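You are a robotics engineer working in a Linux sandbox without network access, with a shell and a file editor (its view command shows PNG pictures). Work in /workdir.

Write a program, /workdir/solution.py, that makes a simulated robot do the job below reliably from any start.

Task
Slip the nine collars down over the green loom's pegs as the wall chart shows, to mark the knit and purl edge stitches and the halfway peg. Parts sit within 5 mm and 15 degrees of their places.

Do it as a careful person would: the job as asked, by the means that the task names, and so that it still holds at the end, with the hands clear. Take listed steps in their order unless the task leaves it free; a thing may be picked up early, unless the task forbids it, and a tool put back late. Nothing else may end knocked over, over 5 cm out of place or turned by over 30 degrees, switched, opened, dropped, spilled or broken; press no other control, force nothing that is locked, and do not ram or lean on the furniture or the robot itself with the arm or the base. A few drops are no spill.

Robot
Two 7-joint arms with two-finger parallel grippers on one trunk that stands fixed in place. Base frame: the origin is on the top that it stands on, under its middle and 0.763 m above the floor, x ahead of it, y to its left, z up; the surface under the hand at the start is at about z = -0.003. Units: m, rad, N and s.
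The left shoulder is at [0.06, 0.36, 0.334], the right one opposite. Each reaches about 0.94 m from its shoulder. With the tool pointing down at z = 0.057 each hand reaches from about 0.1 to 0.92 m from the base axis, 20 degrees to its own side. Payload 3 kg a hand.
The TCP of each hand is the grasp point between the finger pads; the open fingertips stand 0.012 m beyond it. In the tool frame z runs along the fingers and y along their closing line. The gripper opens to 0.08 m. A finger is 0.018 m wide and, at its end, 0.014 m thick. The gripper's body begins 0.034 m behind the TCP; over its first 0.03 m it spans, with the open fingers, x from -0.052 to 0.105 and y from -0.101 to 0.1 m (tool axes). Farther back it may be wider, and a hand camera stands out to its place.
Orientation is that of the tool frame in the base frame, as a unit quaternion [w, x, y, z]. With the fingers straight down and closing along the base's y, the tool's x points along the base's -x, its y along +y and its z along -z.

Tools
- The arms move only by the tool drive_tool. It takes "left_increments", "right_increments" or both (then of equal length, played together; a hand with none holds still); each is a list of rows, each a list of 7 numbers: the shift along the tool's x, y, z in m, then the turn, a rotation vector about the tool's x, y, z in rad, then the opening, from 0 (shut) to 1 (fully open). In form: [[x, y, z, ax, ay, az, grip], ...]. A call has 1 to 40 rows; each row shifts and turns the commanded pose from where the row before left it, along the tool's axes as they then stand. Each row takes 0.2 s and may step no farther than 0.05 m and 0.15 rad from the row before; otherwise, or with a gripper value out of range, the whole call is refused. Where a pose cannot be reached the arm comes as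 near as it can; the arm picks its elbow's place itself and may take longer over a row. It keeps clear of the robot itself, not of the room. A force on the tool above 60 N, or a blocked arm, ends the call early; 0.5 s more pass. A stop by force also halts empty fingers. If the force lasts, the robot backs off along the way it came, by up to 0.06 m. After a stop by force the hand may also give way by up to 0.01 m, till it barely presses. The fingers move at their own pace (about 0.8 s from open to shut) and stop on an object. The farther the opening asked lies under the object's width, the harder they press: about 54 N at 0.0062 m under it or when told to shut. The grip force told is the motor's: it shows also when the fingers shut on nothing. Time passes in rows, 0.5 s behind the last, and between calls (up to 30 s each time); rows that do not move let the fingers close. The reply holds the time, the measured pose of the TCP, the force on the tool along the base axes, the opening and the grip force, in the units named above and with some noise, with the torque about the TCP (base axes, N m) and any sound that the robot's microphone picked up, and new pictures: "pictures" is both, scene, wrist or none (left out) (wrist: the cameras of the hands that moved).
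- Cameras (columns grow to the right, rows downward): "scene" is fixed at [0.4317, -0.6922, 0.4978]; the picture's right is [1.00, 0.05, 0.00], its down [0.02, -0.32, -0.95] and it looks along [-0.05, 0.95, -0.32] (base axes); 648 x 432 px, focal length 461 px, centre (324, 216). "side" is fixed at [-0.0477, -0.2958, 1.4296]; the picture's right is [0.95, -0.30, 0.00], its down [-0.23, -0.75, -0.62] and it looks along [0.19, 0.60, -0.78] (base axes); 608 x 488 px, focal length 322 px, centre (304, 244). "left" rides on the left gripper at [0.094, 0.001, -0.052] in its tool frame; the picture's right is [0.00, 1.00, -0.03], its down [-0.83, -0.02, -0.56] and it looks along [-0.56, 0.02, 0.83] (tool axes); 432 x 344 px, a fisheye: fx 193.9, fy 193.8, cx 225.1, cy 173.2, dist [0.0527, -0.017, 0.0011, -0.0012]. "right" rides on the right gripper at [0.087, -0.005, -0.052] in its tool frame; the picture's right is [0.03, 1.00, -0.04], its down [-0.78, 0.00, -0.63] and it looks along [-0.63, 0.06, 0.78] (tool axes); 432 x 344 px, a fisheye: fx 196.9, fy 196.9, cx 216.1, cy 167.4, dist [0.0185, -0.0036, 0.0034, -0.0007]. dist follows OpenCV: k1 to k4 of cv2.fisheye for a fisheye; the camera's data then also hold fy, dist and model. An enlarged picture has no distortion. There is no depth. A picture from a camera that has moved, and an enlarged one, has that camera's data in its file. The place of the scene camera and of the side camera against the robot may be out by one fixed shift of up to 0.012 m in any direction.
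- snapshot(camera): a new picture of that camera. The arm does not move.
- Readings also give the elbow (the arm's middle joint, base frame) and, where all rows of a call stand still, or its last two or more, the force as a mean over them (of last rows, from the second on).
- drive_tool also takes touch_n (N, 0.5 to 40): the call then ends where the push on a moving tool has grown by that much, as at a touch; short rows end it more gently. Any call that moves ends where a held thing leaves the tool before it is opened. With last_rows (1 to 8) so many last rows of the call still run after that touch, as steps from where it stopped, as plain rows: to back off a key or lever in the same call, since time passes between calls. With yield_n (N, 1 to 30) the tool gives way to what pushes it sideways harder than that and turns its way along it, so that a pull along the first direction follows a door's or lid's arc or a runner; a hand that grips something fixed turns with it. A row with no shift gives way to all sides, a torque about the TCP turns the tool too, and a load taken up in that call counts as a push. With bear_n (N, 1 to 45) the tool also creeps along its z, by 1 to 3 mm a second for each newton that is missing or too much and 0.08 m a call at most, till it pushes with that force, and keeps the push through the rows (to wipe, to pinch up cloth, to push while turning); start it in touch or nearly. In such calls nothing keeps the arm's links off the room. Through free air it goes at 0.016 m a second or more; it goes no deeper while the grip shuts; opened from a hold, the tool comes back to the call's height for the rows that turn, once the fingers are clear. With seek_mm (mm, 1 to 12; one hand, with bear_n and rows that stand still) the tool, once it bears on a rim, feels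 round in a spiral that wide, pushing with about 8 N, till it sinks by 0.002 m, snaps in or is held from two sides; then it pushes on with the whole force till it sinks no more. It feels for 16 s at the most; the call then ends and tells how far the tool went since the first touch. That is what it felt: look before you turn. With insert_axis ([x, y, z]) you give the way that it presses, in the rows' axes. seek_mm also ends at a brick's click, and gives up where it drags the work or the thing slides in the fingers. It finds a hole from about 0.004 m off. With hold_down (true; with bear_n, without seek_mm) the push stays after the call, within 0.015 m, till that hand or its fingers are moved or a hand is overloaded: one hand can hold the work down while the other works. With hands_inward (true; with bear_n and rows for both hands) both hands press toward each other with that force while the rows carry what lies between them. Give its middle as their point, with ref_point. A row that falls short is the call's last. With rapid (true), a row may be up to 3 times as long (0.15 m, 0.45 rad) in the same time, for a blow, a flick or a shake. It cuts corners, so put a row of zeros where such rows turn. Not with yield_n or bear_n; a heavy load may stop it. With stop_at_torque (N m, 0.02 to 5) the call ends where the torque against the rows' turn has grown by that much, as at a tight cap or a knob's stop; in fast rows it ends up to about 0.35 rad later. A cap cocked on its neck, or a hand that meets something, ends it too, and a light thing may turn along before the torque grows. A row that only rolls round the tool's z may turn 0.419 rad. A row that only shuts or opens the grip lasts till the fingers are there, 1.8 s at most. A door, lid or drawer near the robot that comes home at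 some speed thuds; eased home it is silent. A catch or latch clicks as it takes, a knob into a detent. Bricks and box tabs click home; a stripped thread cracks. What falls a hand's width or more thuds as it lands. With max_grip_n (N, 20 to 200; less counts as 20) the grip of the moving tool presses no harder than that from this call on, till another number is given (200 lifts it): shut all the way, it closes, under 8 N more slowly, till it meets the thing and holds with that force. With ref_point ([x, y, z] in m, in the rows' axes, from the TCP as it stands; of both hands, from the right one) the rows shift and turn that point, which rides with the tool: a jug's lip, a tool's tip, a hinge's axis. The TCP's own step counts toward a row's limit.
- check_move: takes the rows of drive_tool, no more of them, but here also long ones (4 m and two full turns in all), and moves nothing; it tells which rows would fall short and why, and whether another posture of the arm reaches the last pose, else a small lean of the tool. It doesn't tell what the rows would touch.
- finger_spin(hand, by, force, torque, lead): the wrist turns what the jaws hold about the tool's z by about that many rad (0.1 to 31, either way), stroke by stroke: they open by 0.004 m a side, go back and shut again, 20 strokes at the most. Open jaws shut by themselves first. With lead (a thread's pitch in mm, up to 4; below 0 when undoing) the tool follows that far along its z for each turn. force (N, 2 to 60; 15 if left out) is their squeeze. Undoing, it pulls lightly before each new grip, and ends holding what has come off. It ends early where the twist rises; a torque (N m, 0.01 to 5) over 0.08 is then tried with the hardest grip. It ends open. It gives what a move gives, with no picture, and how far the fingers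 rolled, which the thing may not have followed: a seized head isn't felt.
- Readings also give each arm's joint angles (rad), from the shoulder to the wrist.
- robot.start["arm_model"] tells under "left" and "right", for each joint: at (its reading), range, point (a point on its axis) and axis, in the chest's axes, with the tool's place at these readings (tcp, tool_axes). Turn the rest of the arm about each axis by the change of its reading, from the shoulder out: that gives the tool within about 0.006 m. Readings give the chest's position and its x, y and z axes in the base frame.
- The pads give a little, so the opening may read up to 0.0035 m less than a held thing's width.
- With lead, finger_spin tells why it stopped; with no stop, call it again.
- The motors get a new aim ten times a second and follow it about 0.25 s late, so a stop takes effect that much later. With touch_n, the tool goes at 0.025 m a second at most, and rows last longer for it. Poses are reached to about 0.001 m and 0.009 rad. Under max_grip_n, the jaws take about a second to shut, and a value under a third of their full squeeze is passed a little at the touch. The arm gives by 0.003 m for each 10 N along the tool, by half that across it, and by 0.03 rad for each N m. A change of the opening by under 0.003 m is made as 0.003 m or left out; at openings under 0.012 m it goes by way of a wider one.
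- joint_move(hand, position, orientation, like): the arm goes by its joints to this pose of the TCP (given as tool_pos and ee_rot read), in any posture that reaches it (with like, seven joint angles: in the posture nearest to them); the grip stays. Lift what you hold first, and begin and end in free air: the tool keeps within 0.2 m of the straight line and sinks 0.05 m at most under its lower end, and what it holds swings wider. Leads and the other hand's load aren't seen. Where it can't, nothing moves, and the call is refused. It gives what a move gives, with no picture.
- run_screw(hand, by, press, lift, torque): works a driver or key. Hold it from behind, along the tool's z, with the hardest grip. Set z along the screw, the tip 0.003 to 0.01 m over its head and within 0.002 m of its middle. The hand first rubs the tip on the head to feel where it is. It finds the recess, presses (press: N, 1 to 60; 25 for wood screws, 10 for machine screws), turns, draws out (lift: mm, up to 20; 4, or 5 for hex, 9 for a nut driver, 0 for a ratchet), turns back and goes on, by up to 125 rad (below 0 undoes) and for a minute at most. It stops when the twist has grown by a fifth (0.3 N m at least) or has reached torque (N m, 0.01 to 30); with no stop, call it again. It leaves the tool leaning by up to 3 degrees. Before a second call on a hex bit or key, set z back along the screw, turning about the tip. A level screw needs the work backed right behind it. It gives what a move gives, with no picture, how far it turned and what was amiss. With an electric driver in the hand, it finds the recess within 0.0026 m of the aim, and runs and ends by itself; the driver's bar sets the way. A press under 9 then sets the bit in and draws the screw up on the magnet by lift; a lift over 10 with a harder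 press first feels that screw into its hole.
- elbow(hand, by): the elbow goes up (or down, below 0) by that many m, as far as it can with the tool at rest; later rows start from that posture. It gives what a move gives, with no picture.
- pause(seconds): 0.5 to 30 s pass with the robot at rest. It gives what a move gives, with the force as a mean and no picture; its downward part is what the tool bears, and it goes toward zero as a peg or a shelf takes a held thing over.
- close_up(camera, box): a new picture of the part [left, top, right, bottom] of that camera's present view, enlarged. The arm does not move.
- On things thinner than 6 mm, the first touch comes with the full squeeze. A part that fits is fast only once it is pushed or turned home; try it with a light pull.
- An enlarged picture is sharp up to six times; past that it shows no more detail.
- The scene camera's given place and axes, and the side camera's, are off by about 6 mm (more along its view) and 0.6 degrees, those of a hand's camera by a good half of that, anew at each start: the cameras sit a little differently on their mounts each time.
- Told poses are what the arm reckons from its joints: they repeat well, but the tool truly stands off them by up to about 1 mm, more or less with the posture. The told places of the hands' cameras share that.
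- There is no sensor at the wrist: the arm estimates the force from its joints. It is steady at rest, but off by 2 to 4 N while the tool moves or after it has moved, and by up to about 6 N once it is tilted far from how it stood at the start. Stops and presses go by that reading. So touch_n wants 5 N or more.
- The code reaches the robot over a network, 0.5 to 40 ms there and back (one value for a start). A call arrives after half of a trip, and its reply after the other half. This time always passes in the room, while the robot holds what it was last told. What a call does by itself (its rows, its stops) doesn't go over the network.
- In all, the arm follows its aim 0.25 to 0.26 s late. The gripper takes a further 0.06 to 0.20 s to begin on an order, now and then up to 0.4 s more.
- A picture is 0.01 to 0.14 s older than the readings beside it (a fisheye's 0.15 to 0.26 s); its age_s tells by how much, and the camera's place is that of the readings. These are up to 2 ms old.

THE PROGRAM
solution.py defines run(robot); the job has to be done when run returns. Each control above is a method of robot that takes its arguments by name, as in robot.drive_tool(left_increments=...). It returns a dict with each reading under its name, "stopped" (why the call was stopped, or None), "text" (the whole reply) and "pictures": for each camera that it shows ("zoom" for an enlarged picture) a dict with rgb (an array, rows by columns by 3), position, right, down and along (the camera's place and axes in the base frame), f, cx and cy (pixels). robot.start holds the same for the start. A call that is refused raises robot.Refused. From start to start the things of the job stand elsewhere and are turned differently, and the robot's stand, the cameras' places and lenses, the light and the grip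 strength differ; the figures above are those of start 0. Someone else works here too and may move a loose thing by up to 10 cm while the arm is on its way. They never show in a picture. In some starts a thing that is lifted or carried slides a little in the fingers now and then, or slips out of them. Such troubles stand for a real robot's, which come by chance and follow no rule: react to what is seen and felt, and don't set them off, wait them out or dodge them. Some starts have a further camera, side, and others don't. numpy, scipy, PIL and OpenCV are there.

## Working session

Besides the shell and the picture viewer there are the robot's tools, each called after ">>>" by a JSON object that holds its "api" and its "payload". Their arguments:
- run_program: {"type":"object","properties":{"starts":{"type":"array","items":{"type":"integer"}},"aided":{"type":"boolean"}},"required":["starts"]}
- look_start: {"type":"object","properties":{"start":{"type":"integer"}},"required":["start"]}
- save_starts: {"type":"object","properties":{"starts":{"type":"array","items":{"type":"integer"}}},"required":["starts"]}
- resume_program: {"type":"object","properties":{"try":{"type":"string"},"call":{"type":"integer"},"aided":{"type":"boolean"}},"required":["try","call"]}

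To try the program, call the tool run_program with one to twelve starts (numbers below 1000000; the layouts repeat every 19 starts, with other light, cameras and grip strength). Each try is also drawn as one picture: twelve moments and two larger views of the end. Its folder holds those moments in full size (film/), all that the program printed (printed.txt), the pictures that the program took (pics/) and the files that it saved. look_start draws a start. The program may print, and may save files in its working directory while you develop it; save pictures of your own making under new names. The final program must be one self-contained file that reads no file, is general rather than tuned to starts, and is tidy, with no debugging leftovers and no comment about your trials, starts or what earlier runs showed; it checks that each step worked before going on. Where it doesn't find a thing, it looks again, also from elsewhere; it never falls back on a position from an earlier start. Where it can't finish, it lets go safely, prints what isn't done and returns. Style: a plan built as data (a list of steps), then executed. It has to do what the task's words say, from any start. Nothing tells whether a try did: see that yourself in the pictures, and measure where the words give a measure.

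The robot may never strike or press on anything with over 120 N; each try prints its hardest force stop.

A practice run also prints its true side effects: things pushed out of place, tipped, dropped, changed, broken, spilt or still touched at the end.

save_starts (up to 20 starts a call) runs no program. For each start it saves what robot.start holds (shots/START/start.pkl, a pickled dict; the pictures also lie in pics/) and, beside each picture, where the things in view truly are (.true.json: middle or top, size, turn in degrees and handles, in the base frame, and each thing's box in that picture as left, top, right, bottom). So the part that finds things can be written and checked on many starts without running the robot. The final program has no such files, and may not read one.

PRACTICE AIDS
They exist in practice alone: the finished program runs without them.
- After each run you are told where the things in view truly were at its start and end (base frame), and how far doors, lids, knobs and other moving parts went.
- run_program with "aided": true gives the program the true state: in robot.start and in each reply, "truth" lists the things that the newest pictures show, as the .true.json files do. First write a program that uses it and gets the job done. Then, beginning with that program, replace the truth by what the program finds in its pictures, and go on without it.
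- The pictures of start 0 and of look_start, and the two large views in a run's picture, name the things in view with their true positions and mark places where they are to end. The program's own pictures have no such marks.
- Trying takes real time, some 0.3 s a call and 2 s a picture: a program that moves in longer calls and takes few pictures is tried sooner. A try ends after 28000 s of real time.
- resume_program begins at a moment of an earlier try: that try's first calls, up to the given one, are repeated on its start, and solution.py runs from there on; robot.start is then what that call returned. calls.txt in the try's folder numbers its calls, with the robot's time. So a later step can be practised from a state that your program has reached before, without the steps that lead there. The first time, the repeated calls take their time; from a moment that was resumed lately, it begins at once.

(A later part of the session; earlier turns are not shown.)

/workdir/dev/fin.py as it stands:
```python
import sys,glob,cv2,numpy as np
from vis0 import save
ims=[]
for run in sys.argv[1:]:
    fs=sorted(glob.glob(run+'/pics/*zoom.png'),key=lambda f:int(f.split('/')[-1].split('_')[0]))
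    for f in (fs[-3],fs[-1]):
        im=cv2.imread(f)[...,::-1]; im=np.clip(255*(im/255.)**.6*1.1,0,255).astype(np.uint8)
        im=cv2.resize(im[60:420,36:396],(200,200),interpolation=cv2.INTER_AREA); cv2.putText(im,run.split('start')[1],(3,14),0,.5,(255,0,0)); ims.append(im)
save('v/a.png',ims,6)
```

>>> {"api": "run_program", "payload": {"starts": [130,131,132,133,134,135,136,137,138,139]}}

```text
start 130: the program ran to its end; ended at 567 s after 495 calls; force stops 0; side effects: none; picture: runs/060_start130/film.png
truly, at the start (base frame, m): serpentine knitting loom middle [0.416, 0.029, 0.012], turned -96.0 degrees; knit peg collar middle [0.242, -0.026, 0.011], turned 166.0 degrees; purl peg collar middle [0.238, -0.05, 0.011], turned 119.0 degrees; knit peg collar middle [0.206, -0.067, 0.0], turned -14.0 degrees; purl peg collar middle [0.252, -0.083, 0.011], turned -173.0 degrees; knit peg collar middle [0.248, -0.142, 0.011], turned -143.0 degrees; purl peg collar middle [0.219, 0.013, 0.0], turned -21.0 degrees; knit peg collar middle [0.276, -0.037, 0.011], turned -128.0 degrees; purl peg collar middle [0.239, -0.11, 0.011], turned 22.0 degrees; halfway peg collar middle [0.279, -0.113, 0.011], turned 142.0 degrees; bead jar lid middle [0.697, -0.313, 0.085], turned -96.0 degrees; lamp remote middle [0.508, -0.292, 0.002], turned -78.0 degrees; bead jar middle [0.697, -0.313, 0.043], turned -96.0 degrees; ring stitch marker middle [0.308, -0.298, -0.003], turned -77.0 degrees; crochet hook middle [0.571, -0.159, -0.001], turned -85.0 degrees; pattern sheet middle [0.702, 0.152, -0.004], its own corners [[0.633, 0.26, -0.004], [0.624, 0.05, -0.004], [0.771, 0.043, -0.004], [0.781, 0.253, -0.004]], 100% lying open
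truly, at the end (base frame, m): serpentine knitting loom middle [0.416, 0.03, 0.012], turned -96.0 degrees; knit peg collar middle [0.383, -0.05, 0.01], turned 143.0 degrees; purl peg collar middle [0.386, -0.034, 0.01], turned 121.0 degrees; knit peg collar middle [0.387, -0.018, 0.01], turned -2.0 degrees; purl peg collar middle [0.378, -0.005, 0.01], turned 150.0 degrees; knit peg collar middle [0.356, -0.06, 0.01], turned 173.0 degrees; purl peg collar middle [0.356, -0.077, 0.01], turned -23.0 degrees; knit peg collar middle [0.359, -0.028, 0.01], turned 179.0 degrees; purl peg collar middle [0.357, -0.044, 0.012], turned 1.0 degrees; pattern sheet middle [0.702, 0.152, -0.004], its own corners [[0.633, 0.26, -0.004], [0.624, 0.05, -0.004], [0.771, 0.043, -0.004], [0.781, 0.253, -0.004]], 100% lying open; collar stand middle [0.253, -0.08, 0.007], turned -89.0 degrees; loom hook middle [0.368, 0.384, 0.002], turned -15.0 degrees; pencil middle [0.688, -0.026, 0.0], turned 9.0 degrees; crochet hook middle [0.571, -0.159, -0.001], turned -85.0 degrees; crochet hook middle [0.634, -0.14, 0.0], turned -101.0 degrees; hook pot middle [0.714, -0.094, 0.042], turned -119.0 degrees
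Setback (purl collar on peg 2): the collar has moved between the fingers
Setback (knit collar on peg 136): the fingers met something beside the collar
All nine collars are down on their pegs.

start 131: the program ran to its end; ended at 534 s after 466 calls; force stops 0; side effects: none; picture: runs/060_start131/film.png
truly, at the start (base frame, m): serpentine knitting loom middle [0.345, 0.077, 0.01], turned -82.0 degrees; knit peg collar middle [0.248, -0.099, 0.009], turned -108.0 degrees; purl peg collar middle [0.186, -0.062, -0.004], turned -89.0 degrees; knit peg collar middle [0.189, -0.022, -0.004], turned 84.0 degrees; purl peg collar middle [0.246, 0.041, 0.009], turned -142.0 degrees; knit peg collar middle [0.234, -0.045, 0.009], turned -68.0 degrees; purl peg collar middle [0.178, 0.01, -0.004], turned -82.0 degrees; knit peg collar middle [0.261, -0.064, 0.009], turned 151.0 degrees; purl peg collar middle [0.218, 0.017, 0.009], turned 125.0 degrees; halfway peg collar middle [0.233, -0.076, 0.009], turned -120.0 degrees; bead jar lid middle [0.718, -0.166, 0.081], turned -99.0 degrees; lamp remote middle [0.501, -0.24, -0.002], turned -124.0 degrees; bead jar middle [0.718, -0.166, 0.038], turned -99.0 degrees; pattern sheet middle [0.609, 0.288, -0.008], its own corners [[0.515, 0.375, -0.008], [0.56, 0.17, -0.008], [0.704, 0.202, -0.008], [0.659, 0.407, -0.008]], 100% lying open; pencil middle [0.634, 0.169, -0.004], turned 8.0 degrees; leftover yarn middle [0.713, -0.343, 0.01]
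truly, at the end (base frame, m): serpentine knitting loom middle [0.346, 0.077, 0.01], turned -81.0 degrees; knit peg collar middle [0.307, -0.039, 0.007], turned -88.0 degrees; purl peg collar middle [0.312, -0.058, 0.007], turned -47.0 degrees; knit peg collar middle [0.328, 0.016, 0.007], turned 29.0 degrees; purl peg collar middle [0.302, -0.021, 0.009], turned -123.0 degrees; knit peg collar middle [0.334, -0.021, 0.007], turned -66.0 degrees; purl peg collar middle [0.314, 0.027, 0.007], turned -107.0 degrees; knit peg collar middle [0.301, -0.002, 0.007], turned 156.0 degrees; purl peg collar middle [0.331, -0.003, 0.007], turned 78.0 degrees; crochet hook middle [0.583, -0.005, -0.005], turned -77.0 degrees; pencil middle [0.634, 0.169, -0.004], turned 8.0 degrees; crochet hook middle [0.623, 0.004, -0.004], turned -67.0 degrees; hook pot middle [0.69, 0.056, 0.037], turned -98.0 degrees; pattern sheet middle [0.609, 0.288, -0.008], its own corners [[0.515, 0.375, -0.008], [0.56, 0.17, -0.008], [0.704, 0.202, -0.008], [0.659, 0.407, -0.008]], 100% lying open; collar stand middle [0.239, -0.039, 0.003], turned -73.0 degrees; notions dish middle [0.73, -0.048, 0.007], turned -82.0 degrees
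Setback (knit collar on peg 134): the fingers do not feel the collar
All nine collars are down on their pegs.

start 132: the program ran to its end; ended at 571 s after 497 calls; force stops 0; side effects: none; picture: runs/060_start132/film.png
truly, at the start (base frame, m): serpentine knitting loom middle [0.351, 0.087, 0.015], turned -82.0 degrees; knit peg collar middle [0.231, 0.019, 0.014], turned 5.0 degrees; purl peg collar middle [0.245, -0.086, 0.014], turned -1.0 degrees; knit peg collar middle [0.239, -0.063, 0.014], turned 139.0 degrees; leftover yarn middle [0.669, -0.349, 0.019]; bead jar lid middle [0.733, -0.172, 0.088], turned -112.0 degrees; winder spindle middle [0.732, -0.49, 0.079], turned to 0.0 degrees (shut 0.0, open 360.0); pencil middle [0.6, 0.148, 0.003], turned 19.0 degrees; hook pot middle [0.688, 0.095, 0.048], turned -55.0 degrees; pattern sheet middle [0.597, 0.294, -0.001], its own corners [[0.502, 0.38, -0.001], [0.548, 0.175, -0.001], [0.693, 0.208, -0.001], [0.647, 0.413, -0.001]], 100% lying open; spot key middle [0.454, -0.239, 0.012], slid to -0.0 (shut 0.0, open 0.001); lamp key middle [0.468, -0.222, 0.012], slid to -0.0 (shut 0.0, open 0.001); bead jar middle [0.733, -0.172, 0.046], turned -112.0 degrees; lamp remote middle [0.471, -0.218, 0.005], turned -129.0 degrees; yarn cake middle [0.594, -0.546, 0.027], turned 154.0 degrees; crochet hook middle [0.579, 0.008, 0.002], turned -85.0 degrees
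truly, at the end (base frame, m): serpentine knitting loom middle [0.351, 0.088, 0.015], turned -82.0 degrees; knit peg collar middle [0.315, -0.015, 0.013], turned 13.0 degrees; purl peg collar middle [0.337, 0.017, 0.013], turned -123.0 degrees; knit peg collar middle [0.338, 0.001, 0.013], turned 56.0 degrees; purl peg collar middle [0.311, 0.001, 0.015], turned 87.0 degrees; knit peg collar middle [0.334, 0.035, 0.013], turned -41.0 degrees; purl peg collar middle [0.322, 0.045, 0.013], turned 83.0 degrees; knit peg collar middle [0.31, 0.018, 0.013], turned 147.0 degrees; purl peg collar middle [0.319, -0.031, 0.013], turned -169.0 degrees; pencil middle [0.6, 0.148, 0.003], turned 19.0 degrees; crochet hook middle [0.579, 0.008, 0.002], turned -85.0 degrees; hook pot middle [0.688, 0.095, 0.048], turned -55.0 degrees; pattern sheet middle [0.597, 0.294, -0.001], its own corners [[0.502, 0.38, -0.001], [0.548, 0.175, -0.001], [0.693, 0.208, -0.001], [0.647, 0.413, -0.001]], 100% lying open; crochet hook middle [0.635, -0.048, 0.003], turned -72.0 degrees; collar stand middle [0.222, -0.048, 0.01], turned -85.0 degrees; lamp remote middle [0.471, -0.218, 0.005], turned -129.0 degrees
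truly, parts that move: winder spindle turns from 0 (shut) to 360 (open) degrees: 0 at the start, 0 to 0 on the way, 0 at the end; spot key slides from 0 (shut) to 1 (open) mm: -0 at the start, -0 to -0 on the way, -0 at the end; lamp key slides from 0 (shut) to 1 (open) mm: -0 at the start, -0 to -0 on the way, -0 at the end; yarn scale tare button slides from 0 (shut) to 2 (open) mm: -0 at the start, -0 to -0 on the way, -0 at the end
Setback (halfway collar on peg 69): the collar has moved between the fingers
Setback (halfway collar on peg 69): the collar has moved between the fingers
All nine collars are down on their pegs.

start 133: the program ran to its end; ended at 561 s after 494 calls; force stops 0; side effects: none; picture: runs/060_start133/film.png
truly, at the start (base frame, m): serpentine knitting loom middle [0.339, 0.183, 0.013], turned -81.0 degrees; knit peg collar middle [0.226, 0.078, 0.012], turned 89.0 degrees; purl peg collar middle [0.147, 0.129, 0.0], turned -6.0 degrees; knit peg collar middle [0.222, 0.029, 0.012], turned -7.0 degrees; purl peg collar middle [0.184, 0.086, 0.012], turned 100.0 degrees; knit peg collar middle [0.194, 0.048, 0.012], turned 84.0 degrees; purl peg collar middle [0.229, 0.002, 0.012], turned -58.0 degrees; knit peg collar middle [0.186, -0.05, 0.0], turned -114.0 degrees; purl peg collar middle [0.173, -0.02, 0.0], turned 167.0 degrees; halfway peg collar middle [0.203, -0.013, 0.012], turned 157.0 degrees; bead jar lid middle [0.702, -0.048, 0.086], turned -54.0 degrees; crochet hook middle [0.563, 0.048, -0.001], turned -92.0 degrees; crochet hook middle [0.617, 0.095, 0.001], turned -86.0 degrees; bead jar middle [0.702, -0.048, 0.043], turned -54.0 degrees; lamp remote middle [0.502, -0.137, 0.003],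 turned -83.0 degrees; notions dish middle [0.706, 0.051, 0.013], turned -81.0 degrees
truly, at the end (base frame, m): serpentine knitting loom middle [0.339, 0.182, 0.013], turned -81.0 degrees; knit peg collar middle [0.304, 0.077, 0.011], turned 179.0 degrees; purl peg collar middle [0.311, 0.137, 0.011], turned 21.0 degrees; knit peg collar middle [0.298, 0.11, 0.011], turned 24.0 degrees; purl peg collar middle [0.302, 0.094, 0.013], turned 147.0 degrees; knit peg collar middle [0.328, 0.094, 0.011], turned 101.0 degrees; purl peg collar middle [0.326, 0.111, 0.011], turned -34.0 degrees; knit peg collar middle [0.323, 0.127, 0.011], turned -11.0 degrees; purl peg collar middle [0.31, 0.061, 0.011], turned 106.0 degrees; halfway peg collar middle [0.381, 0.236, 0.011], turned 113.0 degrees; crochet hook middle [0.563, 0.048, -0.001], turned -92.0 degrees; crochet hook middle [0.617, 0.095, 0.001], turned -86.0 degrees; pencil middle [0.636, 0.236, 0.001], turned 12.0 degrees; hook pot middle [0.688, 0.174, 0.041], turned -93.0 degrees; collar stand middle [0.21, 0.029, 0.007], turned -79.0 degrees; lamp remote middle [0.502, -0.137, 0.003], turned -83.0 degrees
truly, parts that move: lamp key slides from 0 (shut) to 1 (open) mm: -0 at the start, -0 to -0 on the way, -0 at the end; reset key slides from 0 (shut) to 1 (open) mm: -0 at the start, -0 to -0 on the way, -0 at the end; yarn scale tare button slides from 0 (shut) to 2 (open) mm: -0 at the start, -0 to -0 on the way, -0 at the end; spot key slides from 0 (shut) to 1 (open) mm: -0 at the start, -0 to -0 on the way, -0 at the end
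All nine collars are down on their pegs.

start 134: the program ran to its end; ended at 408 s after 375 calls; force stops 0; side effects: none; picture: runs/060_start134/film.png
truly, at the start (base frame, m): serpentine knitting loom middle [0.416, 0.113, 0.012], turned -93.0 degrees; knit peg collar middle [0.209, -0.023, -0.001], turned 101.0 degrees; purl peg collar middle [0.247, -0.02, 0.011], turned 148.0 degrees; knit peg collar middle [0.255, 0.007, 0.011], turned 19.0 degrees; purl peg collar middle [0.285, -0.005, 0.011], turned 156.0 degrees; knit peg collar middle [0.225, 0.066, -0.001], turned -135.0 degrees; purl peg collar middle [0.277, -0.04, 0.011], turned -93.0 degrees; knit peg collar middle [0.269, -0.061, 0.011], turned -24.0 degrees; purl peg collar middle [0.216, -0.109, -0.001], turned 148.0 degrees; halfway peg collar middle [0.269, 0.054, 0.011], turned -154.0 degrees; bead jar lid middle [0.735, -0.178, 0.084], turned -100.0 degrees; lamp remote middle [0.56, -0.208, 0.001], turned -122.0 degrees; bead jar middle [0.735, -0.178, 0.042], turned -100.0 degrees; leftover yarn middle [0.63, -0.354, 0.013]; crochet hook middle [0.584, 0.027, -0.002], turned -88.0 degrees; notions dish middle [0.761, -0.077, 0.011], turned -89.0 degrees
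truly, at the end (base frame, m): serpentine knitting loom middle [0.416, 0.116, 0.012], turned -93.0 degrees; knit peg collar middle [0.36, 0.053, 0.01], turned 43.0 degrees; purl peg collar middle [0.358, 0.001, 0.01], turned 147.0 degrees; knit peg collar middle [0.358, 0.018, 0.01], turned -87.0 degrees; purl peg collar middle [0.377, 0.078, 0.01], turned 147.0 degrees; knit peg collar middle [0.384, 0.03, 0.01], turned -160.0 degrees; purl peg collar middle [0.387, 0.047, 0.01], turned -52.0 degrees; knit peg collar middle [0.388, 0.065, 0.01], turned -94.0 degrees; purl peg collar middle [0.357, 0.036, 0.012], turned -176.0 degrees; crochet hook middle [0.584, 0.027, -0.002], turned -88.0 degrees; crochet hook middle [0.638, 0.034, -0.001], turned -71.0 degrees; collar stand middle [0.263, -0.017, 0.006], turned -83.0 degrees; pencil middle [0.703, 0.117, -0.001], turned -17.0 degrees; pattern sheet middle [0.672, 0.271, -0.005], its own corners [[0.589, 0.369, -0.005], [0.608, 0.16, -0.005], [0.755, 0.173, -0.005], [0.737, 0.382, -0.005]], 100% lying open; hook pot middle [0.736, 0.038, 0.04], turned -96.0 degrees; lamp remote middle [0.56, -0.208, 0.001], turned -122.0 degrees
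truly, parts that move: lamp key slides from 0 (shut) to 1 (open) mm: -0 at the start, -0 to -0 on the way, -0 at the end; spot key slides from 0 (shut) to 1 (open) mm: -0 at the start, -0 to -0 on the way, -0 at the end; yarn scale tare button slides from 0 (shut) to 2 (open) mm: -0 at the start, -0 to -0 on the way, -0 at the end
All nine collars are down on their pegs.

start 135: the program ran to its end; ended at 399 s after 380 calls; force stops 0; side effects: none; picture: runs/060_start135/film.png
truly, at the start (base frame, m): serpentine knitting loom middle [0.354, 0.109, 0.015], turned -84.0 degrees; bead jar lid middle [0.77, -0.143, 0.086], turned -54.0 degrees; bead jar middle [0.77, -0.143, 0.044], turned -54.0 degrees; leftover yarn middle [0.657, -0.312, 0.016]; lamp key middle [0.516, -0.183, 0.01], slid to -0.0 (shut 0.0, open 0.001); spot key middle [0.511, -0.204, 0.01], slid to -0.0 (shut 0.0, open 0.001); lamp remote middle [0.516, -0.178, 0.003], turned -103.0 degrees; notions dish middle [0.734, -0.031, 0.013], turned -84.0 degrees; pattern sheet middle [0.627, 0.309, -0.003], its own corners [[0.535, 0.4, -0.003], [0.572, 0.193, -0.003], [0.718, 0.219, -0.003], [0.681, 0.426, -0.003]], 100% lying open; crochet hook middle [0.625, 0.009, 0.001], turned -88.0 degrees; crochet hook middle [0.589, 0.018, 0.0], turned -79.0 degrees; winder spindle middle [0.726, -0.48, 0.077], turned to 0.0 degrees (shut 0.0, open 360.0); hook pot middle [0.696, 0.08, 0.041], turned -86.0 degrees; pencil middle [0.652, 0.144, 0.001], turned 15.0 degrees; yarn cake middle [0.586, -0.53, 0.024], turned 151.0 degrees; knitted swatch middle [0.355, -0.356, 0.002], its own corners [[0.241, -0.273, 0.002], [0.264, -0.458, 0.003], [0.46, -0.435, 0.002], [0.437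, -0.25, 0.002]], 100% lying open
truly, at the end (base frame, m): serpentine knitting loom middle [0.354, 0.108, 0.015], turned -84.0 degrees; knit peg collar middle [0.312, -0.003, 0.013], turned -31.0 degrees; purl peg collar middle [0.315, -0.022, 0.013], turned 56.0 degrees; knit peg collar middle [0.307, 0.033, 0.012], turned 71.0 degrees; purl peg collar middle [0.308, 0.014, 0.015], turned 132.0 degrees; knit peg collar middle [0.338, 0.014, 0.013], turned 19.0 degrees; purl peg collar middle [0.336, 0.032, 0.013], turned 140.0 degrees; knit peg collar middle [0.334, 0.05, 0.012], turned -95.0 degrees; purl peg collar middle [0.321, 0.061, 0.012], turned -138.0 degrees; crochet hook middle [0.589, 0.018, 0.0], turned -79.0 degrees; crochet hook middle [0.625, 0.009, 0.001], turned -88.0 degrees; pencil middle [0.652, 0.144, 0.001], turned 15.0 degrees; hook pot middle [0.696, 0.08, 0.041], turned -86.0 degrees; collar stand middle [0.236, -0.03, 0.009], turned -83.0 degrees; pattern sheet middle [0.627, 0.309, -0.003], its own corners [[0.535, 0.4, -0.003], [0.572, 0.193, -0.003], [0.718, 0.219, -0.003], [0.681, 0.426, -0.003]], 100% lying open; lamp remote middle [0.516, -0.178, 0.003], turned -103.0 degrees
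truly, parts that move: lamp key slides from 0 (shut) to 1 (open) mm: -0 at the start, -0 to -0 on the way, -0 at the end; spot key slides from 0 (shut) to 1 (open) mm: -0 at the start, -0 to -0 on the way, -0 at the end; winder spindle turns from 0 (shut) to 360 (open) degrees: 0 at the start, 0 to 0 on the way, 0 at the end
All nine collars are down on their pegs.

start 136: the program ran to its end; ended at 430 s after 376 calls; force stops 0; side effects: none; picture: runs/060_start136/film.png
truly, at the start (base frame, m): serpentine knitting loom middle [0.376, 0.052, 0.014], turned -87.0 degrees; knit peg collar middle [0.191, -0.016, 0.001], turned 96.0 degrees; purl peg collar middle [0.248, -0.06, 0.012], turned -29.0 degrees; knit peg collar middle [0.218, -0.028, 0.012], turned -123.0 degrees; purl peg collar middle [0.188, -0.109, 0.001], turned -178.0 degrees; knit peg collar middle [0.257, -0.092, 0.012], turned -23.0 degrees; purl peg collar middle [0.208, -0.123, 0.012], turned -48.0 degrees; knit peg collar middle [0.197, -0.171, 0.001], turned -105.0 degrees; purl peg collar middle [0.186, -0.057, 0.001], turned 104.0 degrees; halfway peg collar middle [0.22, -0.053, 0.012], turned 42.0 degrees; pencil middle [0.642, 0.059, 0.001], turned -6.0 degrees; hook pot middle [0.697, -0.017, 0.043], turned -90.0 degrees; pattern sheet middle [0.644, 0.221, -0.003], its own corners [[0.559, 0.317, -0.003], [0.582, 0.108, -0.003], [0.729, 0.124, -0.003], [0.706, 0.333, -0.003]], 100% lying open; crochet hook middle [0.574, -0.049, 0.0], turned -107.0 degrees; bead jar lid middle [0.716, -0.247, 0.086], turned -111.0 degrees; lamp key middle [0.499, -0.239, 0.01], slid to -0.0 (shut 0.0, open 0.001)
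truly, at the end (base frame, m): serpentine knitting loom middle [0.376, 0.051, 0.014], turned -87.0 degrees; knit peg collar middle [0.355, -0.001, 0.011], turned 53.0 degrees; purl peg collar middle [0.329, -0.032, 0.013], turned -46.0 degrees; knit peg collar middle [0.331, -0.049, 0.011], turned -102.0 degrees; purl peg collar middle [0.343, 0.01, 0.011], turned 167.0 degrees; knit peg collar middle [0.355, -0.035, 0.011], turned -92.0 degrees; purl peg collar middle [0.355, -0.018, 0.011], turned -34.0 degrees; knit peg collar middle [0.328, -0.016, 0.011], turned -82.0 degrees; purl peg collar middle [0.333, -0.066, 0.011], turned 56.0 degrees; pencil middle [0.642, 0.059, 0.001], turned -6.0 degrees; crochet hook middle [0.574, -0.049, 0.0], turned -107.0 degrees; pattern sheet middle [0.644, 0.221, -0.003], its own corners [[0.559, 0.317, -0.003], [0.582, 0.108, -0.003], [0.729, 0.124, -0.003], [0.706, 0.333, -0.003]], 100% lying open; hook pot middle [0.697, -0.017, 0.043], turned -90.0 degrees; collar stand middle [0.232, -0.075, 0.008], turned -92.0 degrees; crochet hook middle [0.637, -0.116, 0.001], turned -83.0 degrees; loom hook middle [0.275, 0.395, 0.002], turned 18.0 degrees
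truly, parts that move: lamp key slides from 0 (shut) to 1 (open) mm: -0 at the start, -0 to -0 on the way, -0 at the end
All nine collars are down on their pegs.

start 137: the program ran to its end; ended at 492 s after 420 calls; force stops 0; side effects: none; picture: runs/060_start137/film.png
truly, at the start (base frame, m): serpentine knitting loom middle [0.313, 0.097, 0.013], turned -88.0 degrees; bead jar lid middle [0.673, -0.17, 0.084], turned -92.0 degrees; lamp key middle [0.511, -0.208, 0.007], slid to -0.0 (shut 0.0, open 0.001); spot key middle [0.495, -0.223, 0.007], slid to -0.0 (shut 0.0, open 0.001); lamp remote middle [0.514, -0.204, 0.001], turned -137.0 degrees; bead jar middle [0.673, -0.17, 0.041], turned -92.0 degrees; pattern sheet middle [0.599, 0.279, -0.005], its own corners [[0.514, 0.375, -0.005], [0.537, 0.166, -0.005], [0.684, 0.182, -0.005], [0.661, 0.391, -0.005]], 100% lying open; crochet hook middle [0.596, -0.053, -0.001], turned -78.0 degrees; pencil middle [0.622, 0.132, -0.001], turned -1.0 degrees; crochet hook middle [0.541, -0.01, -0.002], turned -83.0 degrees; notions dish middle [0.682, -0.068, 0.011], turned -88.0 degrees; leftover yarn middle [0.576, -0.348, 0.013]; hook pot middle [0.678, 0.042, 0.042], turned -88.0 degrees; ring stitch marker middle [0.266, -0.242, -0.004], turned -73.0 degrees; coil stitch marker middle [0.26, 0.006, 0.007], turned -88.0 degrees
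truly, at the end (base frame, m): serpentine knitting loom middle [0.312, 0.097, 0.013], turned -88.0 degrees; knit peg collar middle [0.289, 0.002, 0.01], turned -13.0 degrees; purl peg collar middle [0.259, 0.005, 0.012], turned 19.0 degrees; knit peg collar middle [0.259, 0.024, 0.01], turned -150.0 degrees; purl peg collar middle [0.288, 0.021, 0.01], turned -74.0 degrees; knit peg collar middle [0.287, 0.04, 0.01], turned 46.0 degrees; purl peg collar middle [0.263, -0.031, 0.01], turned 130.0 degrees; knit peg collar middle [0.261, -0.013, 0.01], turned -36.0 degrees; purl peg collar middle [0.275, 0.052, 0.01], turned -14.0 degrees; crochet hook middle [0.541, -0.01, -0.002], turned -83.0 degrees; pencil middle [0.622, 0.132, -0.001], turned -1.0 degrees; hook pot middle [0.678, 0.042, 0.042], turned -88.0 degrees; crochet hook middle [0.596, -0.053, -0.001], turned -78.0 degrees; pattern sheet middle [0.599, 0.279, -0.005], its own corners [[0.514, 0.375, -0.005], [0.537, 0.166, -0.005], [0.684, 0.182, -0.005], [0.661, 0.391, -0.005]], 100% lying open; collar stand middle [0.189, -0.028, 0.006], turned -84.0 degrees; notions dish middle [0.682, -0.068, 0.011], turned -88.0 degrees
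truly, parts that move: lamp key slides from 0 (shut) to 1 (open) mm: -0 at the start, -0 to -0 on the way, -0 at the end; spot key slides from 0 (shut) to 1 (open) mm: -0 at the start, -0 to -0 on the way, -0 at the end
All nine collars are down on their pegs.

start 138: the program ran to its end; ended at 415 s after 373 calls; force stops 0; side effects: none; picture: runs/060_start138/film.png
truly, at the start (base frame, m): serpentine knitting loom middle [0.35, 0.056, 0.016], turned -89.0 degrees; knit peg collar middle [0.228, -0.074, 0.015], turned 58.0 degrees; knit peg collar middle [0.245, -0.057, 0.015], turned -64.0 degrees; purl peg collar middle [0.269, -0.109, 0.015], turned 21.0 degrees; knit peg collar middle [0.242, -0.014, 0.015], turned -34.0 degrees; halfway peg collar middle [0.26, -0.086, 0.015], turned 73.0 degrees; bead jar lid middle [0.673, -0.23, 0.089], turned -133.0 degrees; spot key middle [0.499, -0.231, 0.012], slid to -0.0 (shut 0.0, open 0.001); lamp key middle [0.518, -0.22, 0.012], slid to -0.0 (shut 0.0, open 0.001); bead jar middle [0.673, -0.23, 0.046], turned -133.0 degrees; lamp remote middle [0.522, -0.216, 0.006], turned -148.0 degrees; pattern sheet middle [0.63, 0.23, 0.0], its own corners [[0.547, 0.328, 0.0], [0.566, 0.119, 0.0], [0.714, 0.133, 0.0], [0.694, 0.342, 0.0]], 100% lying open; pencil middle [0.633, 0.071, 0.004], turned -2.0 degrees; leftover yarn middle [0.626, -0.4, 0.018]; hook pot middle [0.715, -0.009, 0.046], turned -90.0 degrees; crochet hook middle [0.557, -0.053, 0.003], turned -87.0 degrees
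truly, at the end (base frame, m): serpentine knitting loom middle [0.352, 0.057, 0.016], turned -89.0 degrees; knit peg collar middle [0.329, 0.005, 0.014], turned 143.0 degrees; purl peg collar middle [0.302, -0.025, 0.016], turned -42.0 degrees; knit peg collar middle [0.304, -0.042, 0.014], turned -39.0 degrees; purl peg collar middle [0.318, 0.016, 0.014], turned 24.0 degrees; knit peg collar middle [0.303, -0.009, 0.014], turned -40.0 degrees; purl peg collar middle [0.306, -0.059, 0.014], turned 52.0 degrees; knit peg collar middle [0.329, -0.029, 0.014], turned 5.0 degrees; purl peg collar middle [0.329, -0.013, 0.014], turned -174.0 degrees; halfway peg collar middle [0.401, 0.105, 0.014], turned -64.0 degrees; pencil middle [0.633, 0.071, 0.004], turned -2.0 degrees; crochet hook middle [0.557, -0.053, 0.003], turned -87.0 degrees; pattern sheet middle [0.63, 0.23, 0.0], its own corners [[0.547, 0.328, 0.0], [0.566, 0.119, 0.0], [0.714, 0.133, 0.0], [0.694, 0.342, 0.0]], 100% lying open; crochet hook middle [0.604, -0.069, 0.004], turned -93.0 degrees; hook pot middle [0.715, -0.009, 0.046], turned -90.0 degrees; collar stand middle [0.234, -0.075, 0.01], turned -76.0 degrees
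truly, parts that move: spot key slides from 0 (shut) to 1 (open) mm: -0 at the start, -0 to -0 on the way, -0 at the end; lamp key slides from 0 (shut) to 1 (open) mm: -0 at the start, -0 to -0 on the way, -0 at the end
All nine collars are down on their pegs.

start 139: the program ran to its end; ended at 427 s after 372 calls; force stops 0; side effects: none; picture: runs/060_start139/film.png
truly, at the start (base frame, m): serpentine knitting loom middle [0.328, 0.224, 0.013], turned -86.0 degrees; knit peg collar middle [0.158, 0.095, 0.012], turned -155.0 degrees; purl peg collar middle [0.122, 0.122, 0.001], turned -5.0 degrees; knit peg collar middle [0.143, -0.004, 0.001], turned -178.0 degrees; purl peg collar middle [0.191, 0.143, 0.012], turned -95.0 degrees; knit peg collar middle [0.163, 0.066, 0.012], turned 40.0 degrees; purl peg collar middle [0.168, 0.037, 0.012], turned 136.0 degrees; knit peg collar middle [0.199, 0.045, 0.012], turned -75.0 degrees; purl peg collar middle [0.144, 0.164, 0.012], turned 84.0 degrees; halfway peg collar middle [0.19, 0.085, 0.012], turned -129.0 degrees; bead jar lid middle [0.655, -0.05, 0.086], turned -53.0 degrees; lamp remote middle [0.501, -0.05, 0.003], turned -149.0 degrees; crochet hook middle [0.5, 0.109, 0.0], turned -88.0 degrees; crochet hook middle [0.571, 0.092, 0.001], turned -90.0 degrees; bead jar middle [0.655, -0.05, 0.044], turned -53.0 degrees; pattern sheet middle [0.564, 0.413, -0.003], its own corners [[0.475, 0.505, -0.003], [0.508, 0.297, -0.002], [0.654, 0.321, -0.003], [0.621, 0.528, -0.003]], 100% lying open
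truly, at the end (base frame, m): serpentine knitting loom middle [0.33, 0.227, 0.013], turned -86.0 degrees; knit peg collar middle [0.288, 0.128, 0.011], turned -109.0 degrees; purl peg collar middle [0.291, 0.112, 0.011], turned 100.0 degrees; knit peg collar middle [0.312, 0.143, 0.011], turned -107.0 degrees; purl peg collar middle [0.311, 0.159, 0.011], turned -7.0 degrees; knit peg collar middle [0.285, 0.161, 0.011], turned 90.0 degrees; purl peg collar middle [0.286, 0.145, 0.013], turned -176.0 degrees; knit peg collar middle [0.309, 0.176, 0.011], turned -68.0 degrees; purl peg collar middle [0.298, 0.186, 0.011], turned 87.0 degrees; halfway peg collar middle [0.375, 0.276, 0.011], turned -150.0 degrees; crochet hook middle [0.5, 0.109, 0.0], turned -88.0 degrees; crochet hook middle [0.571, 0.092, 0.001], turned -90.0 degrees; lamp remote middle [0.501, -0.05, 0.003], turned -149.0 degrees; pencil middle [0.561, 0.27, 0.001], turned -9.0 degrees; hook pot middle [0.66, 0.195, 0.046], turned -87.0 degrees; bead jar lid middle [0.655, -0.05, 0.086], turned -53.0 degrees
truly, parts that move: spot key slides from 0 (shut) to 1 (open) mm: -0 at the start, -0 to -0 on the way, -0 at the end
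All nine collars are down on their pegs.
```

```bash
cd /workdir && PYTHONPATH=dev python3 dev/fin.py runs/060* && ls -la v/a.png
```

```text
Traceback (most recent call last):
  File "/workdir/dev/fin.py", line 1, in <module>
    import sys,glob,cv2,numpy as np
ModuleNotFoundError: No module named 'cv2'
```

View /workdir/v/a.png

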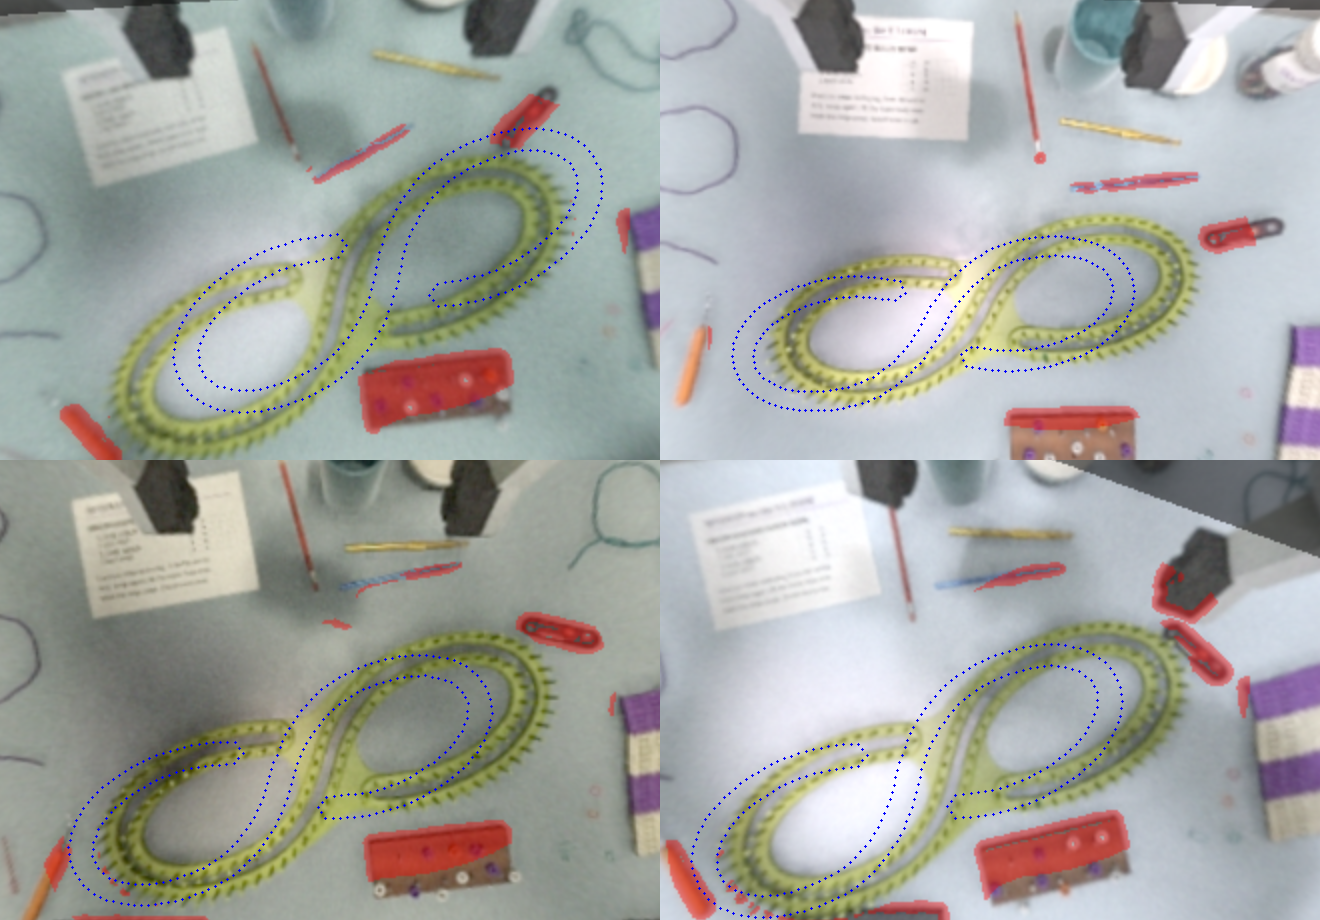

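```bash
cd /workdir && python3 dev/fin.py runs/060* && ls -la v/a.png
```

```text
-rw-r--r-- 1 agent agent 1171009 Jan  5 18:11 v/a.png
```

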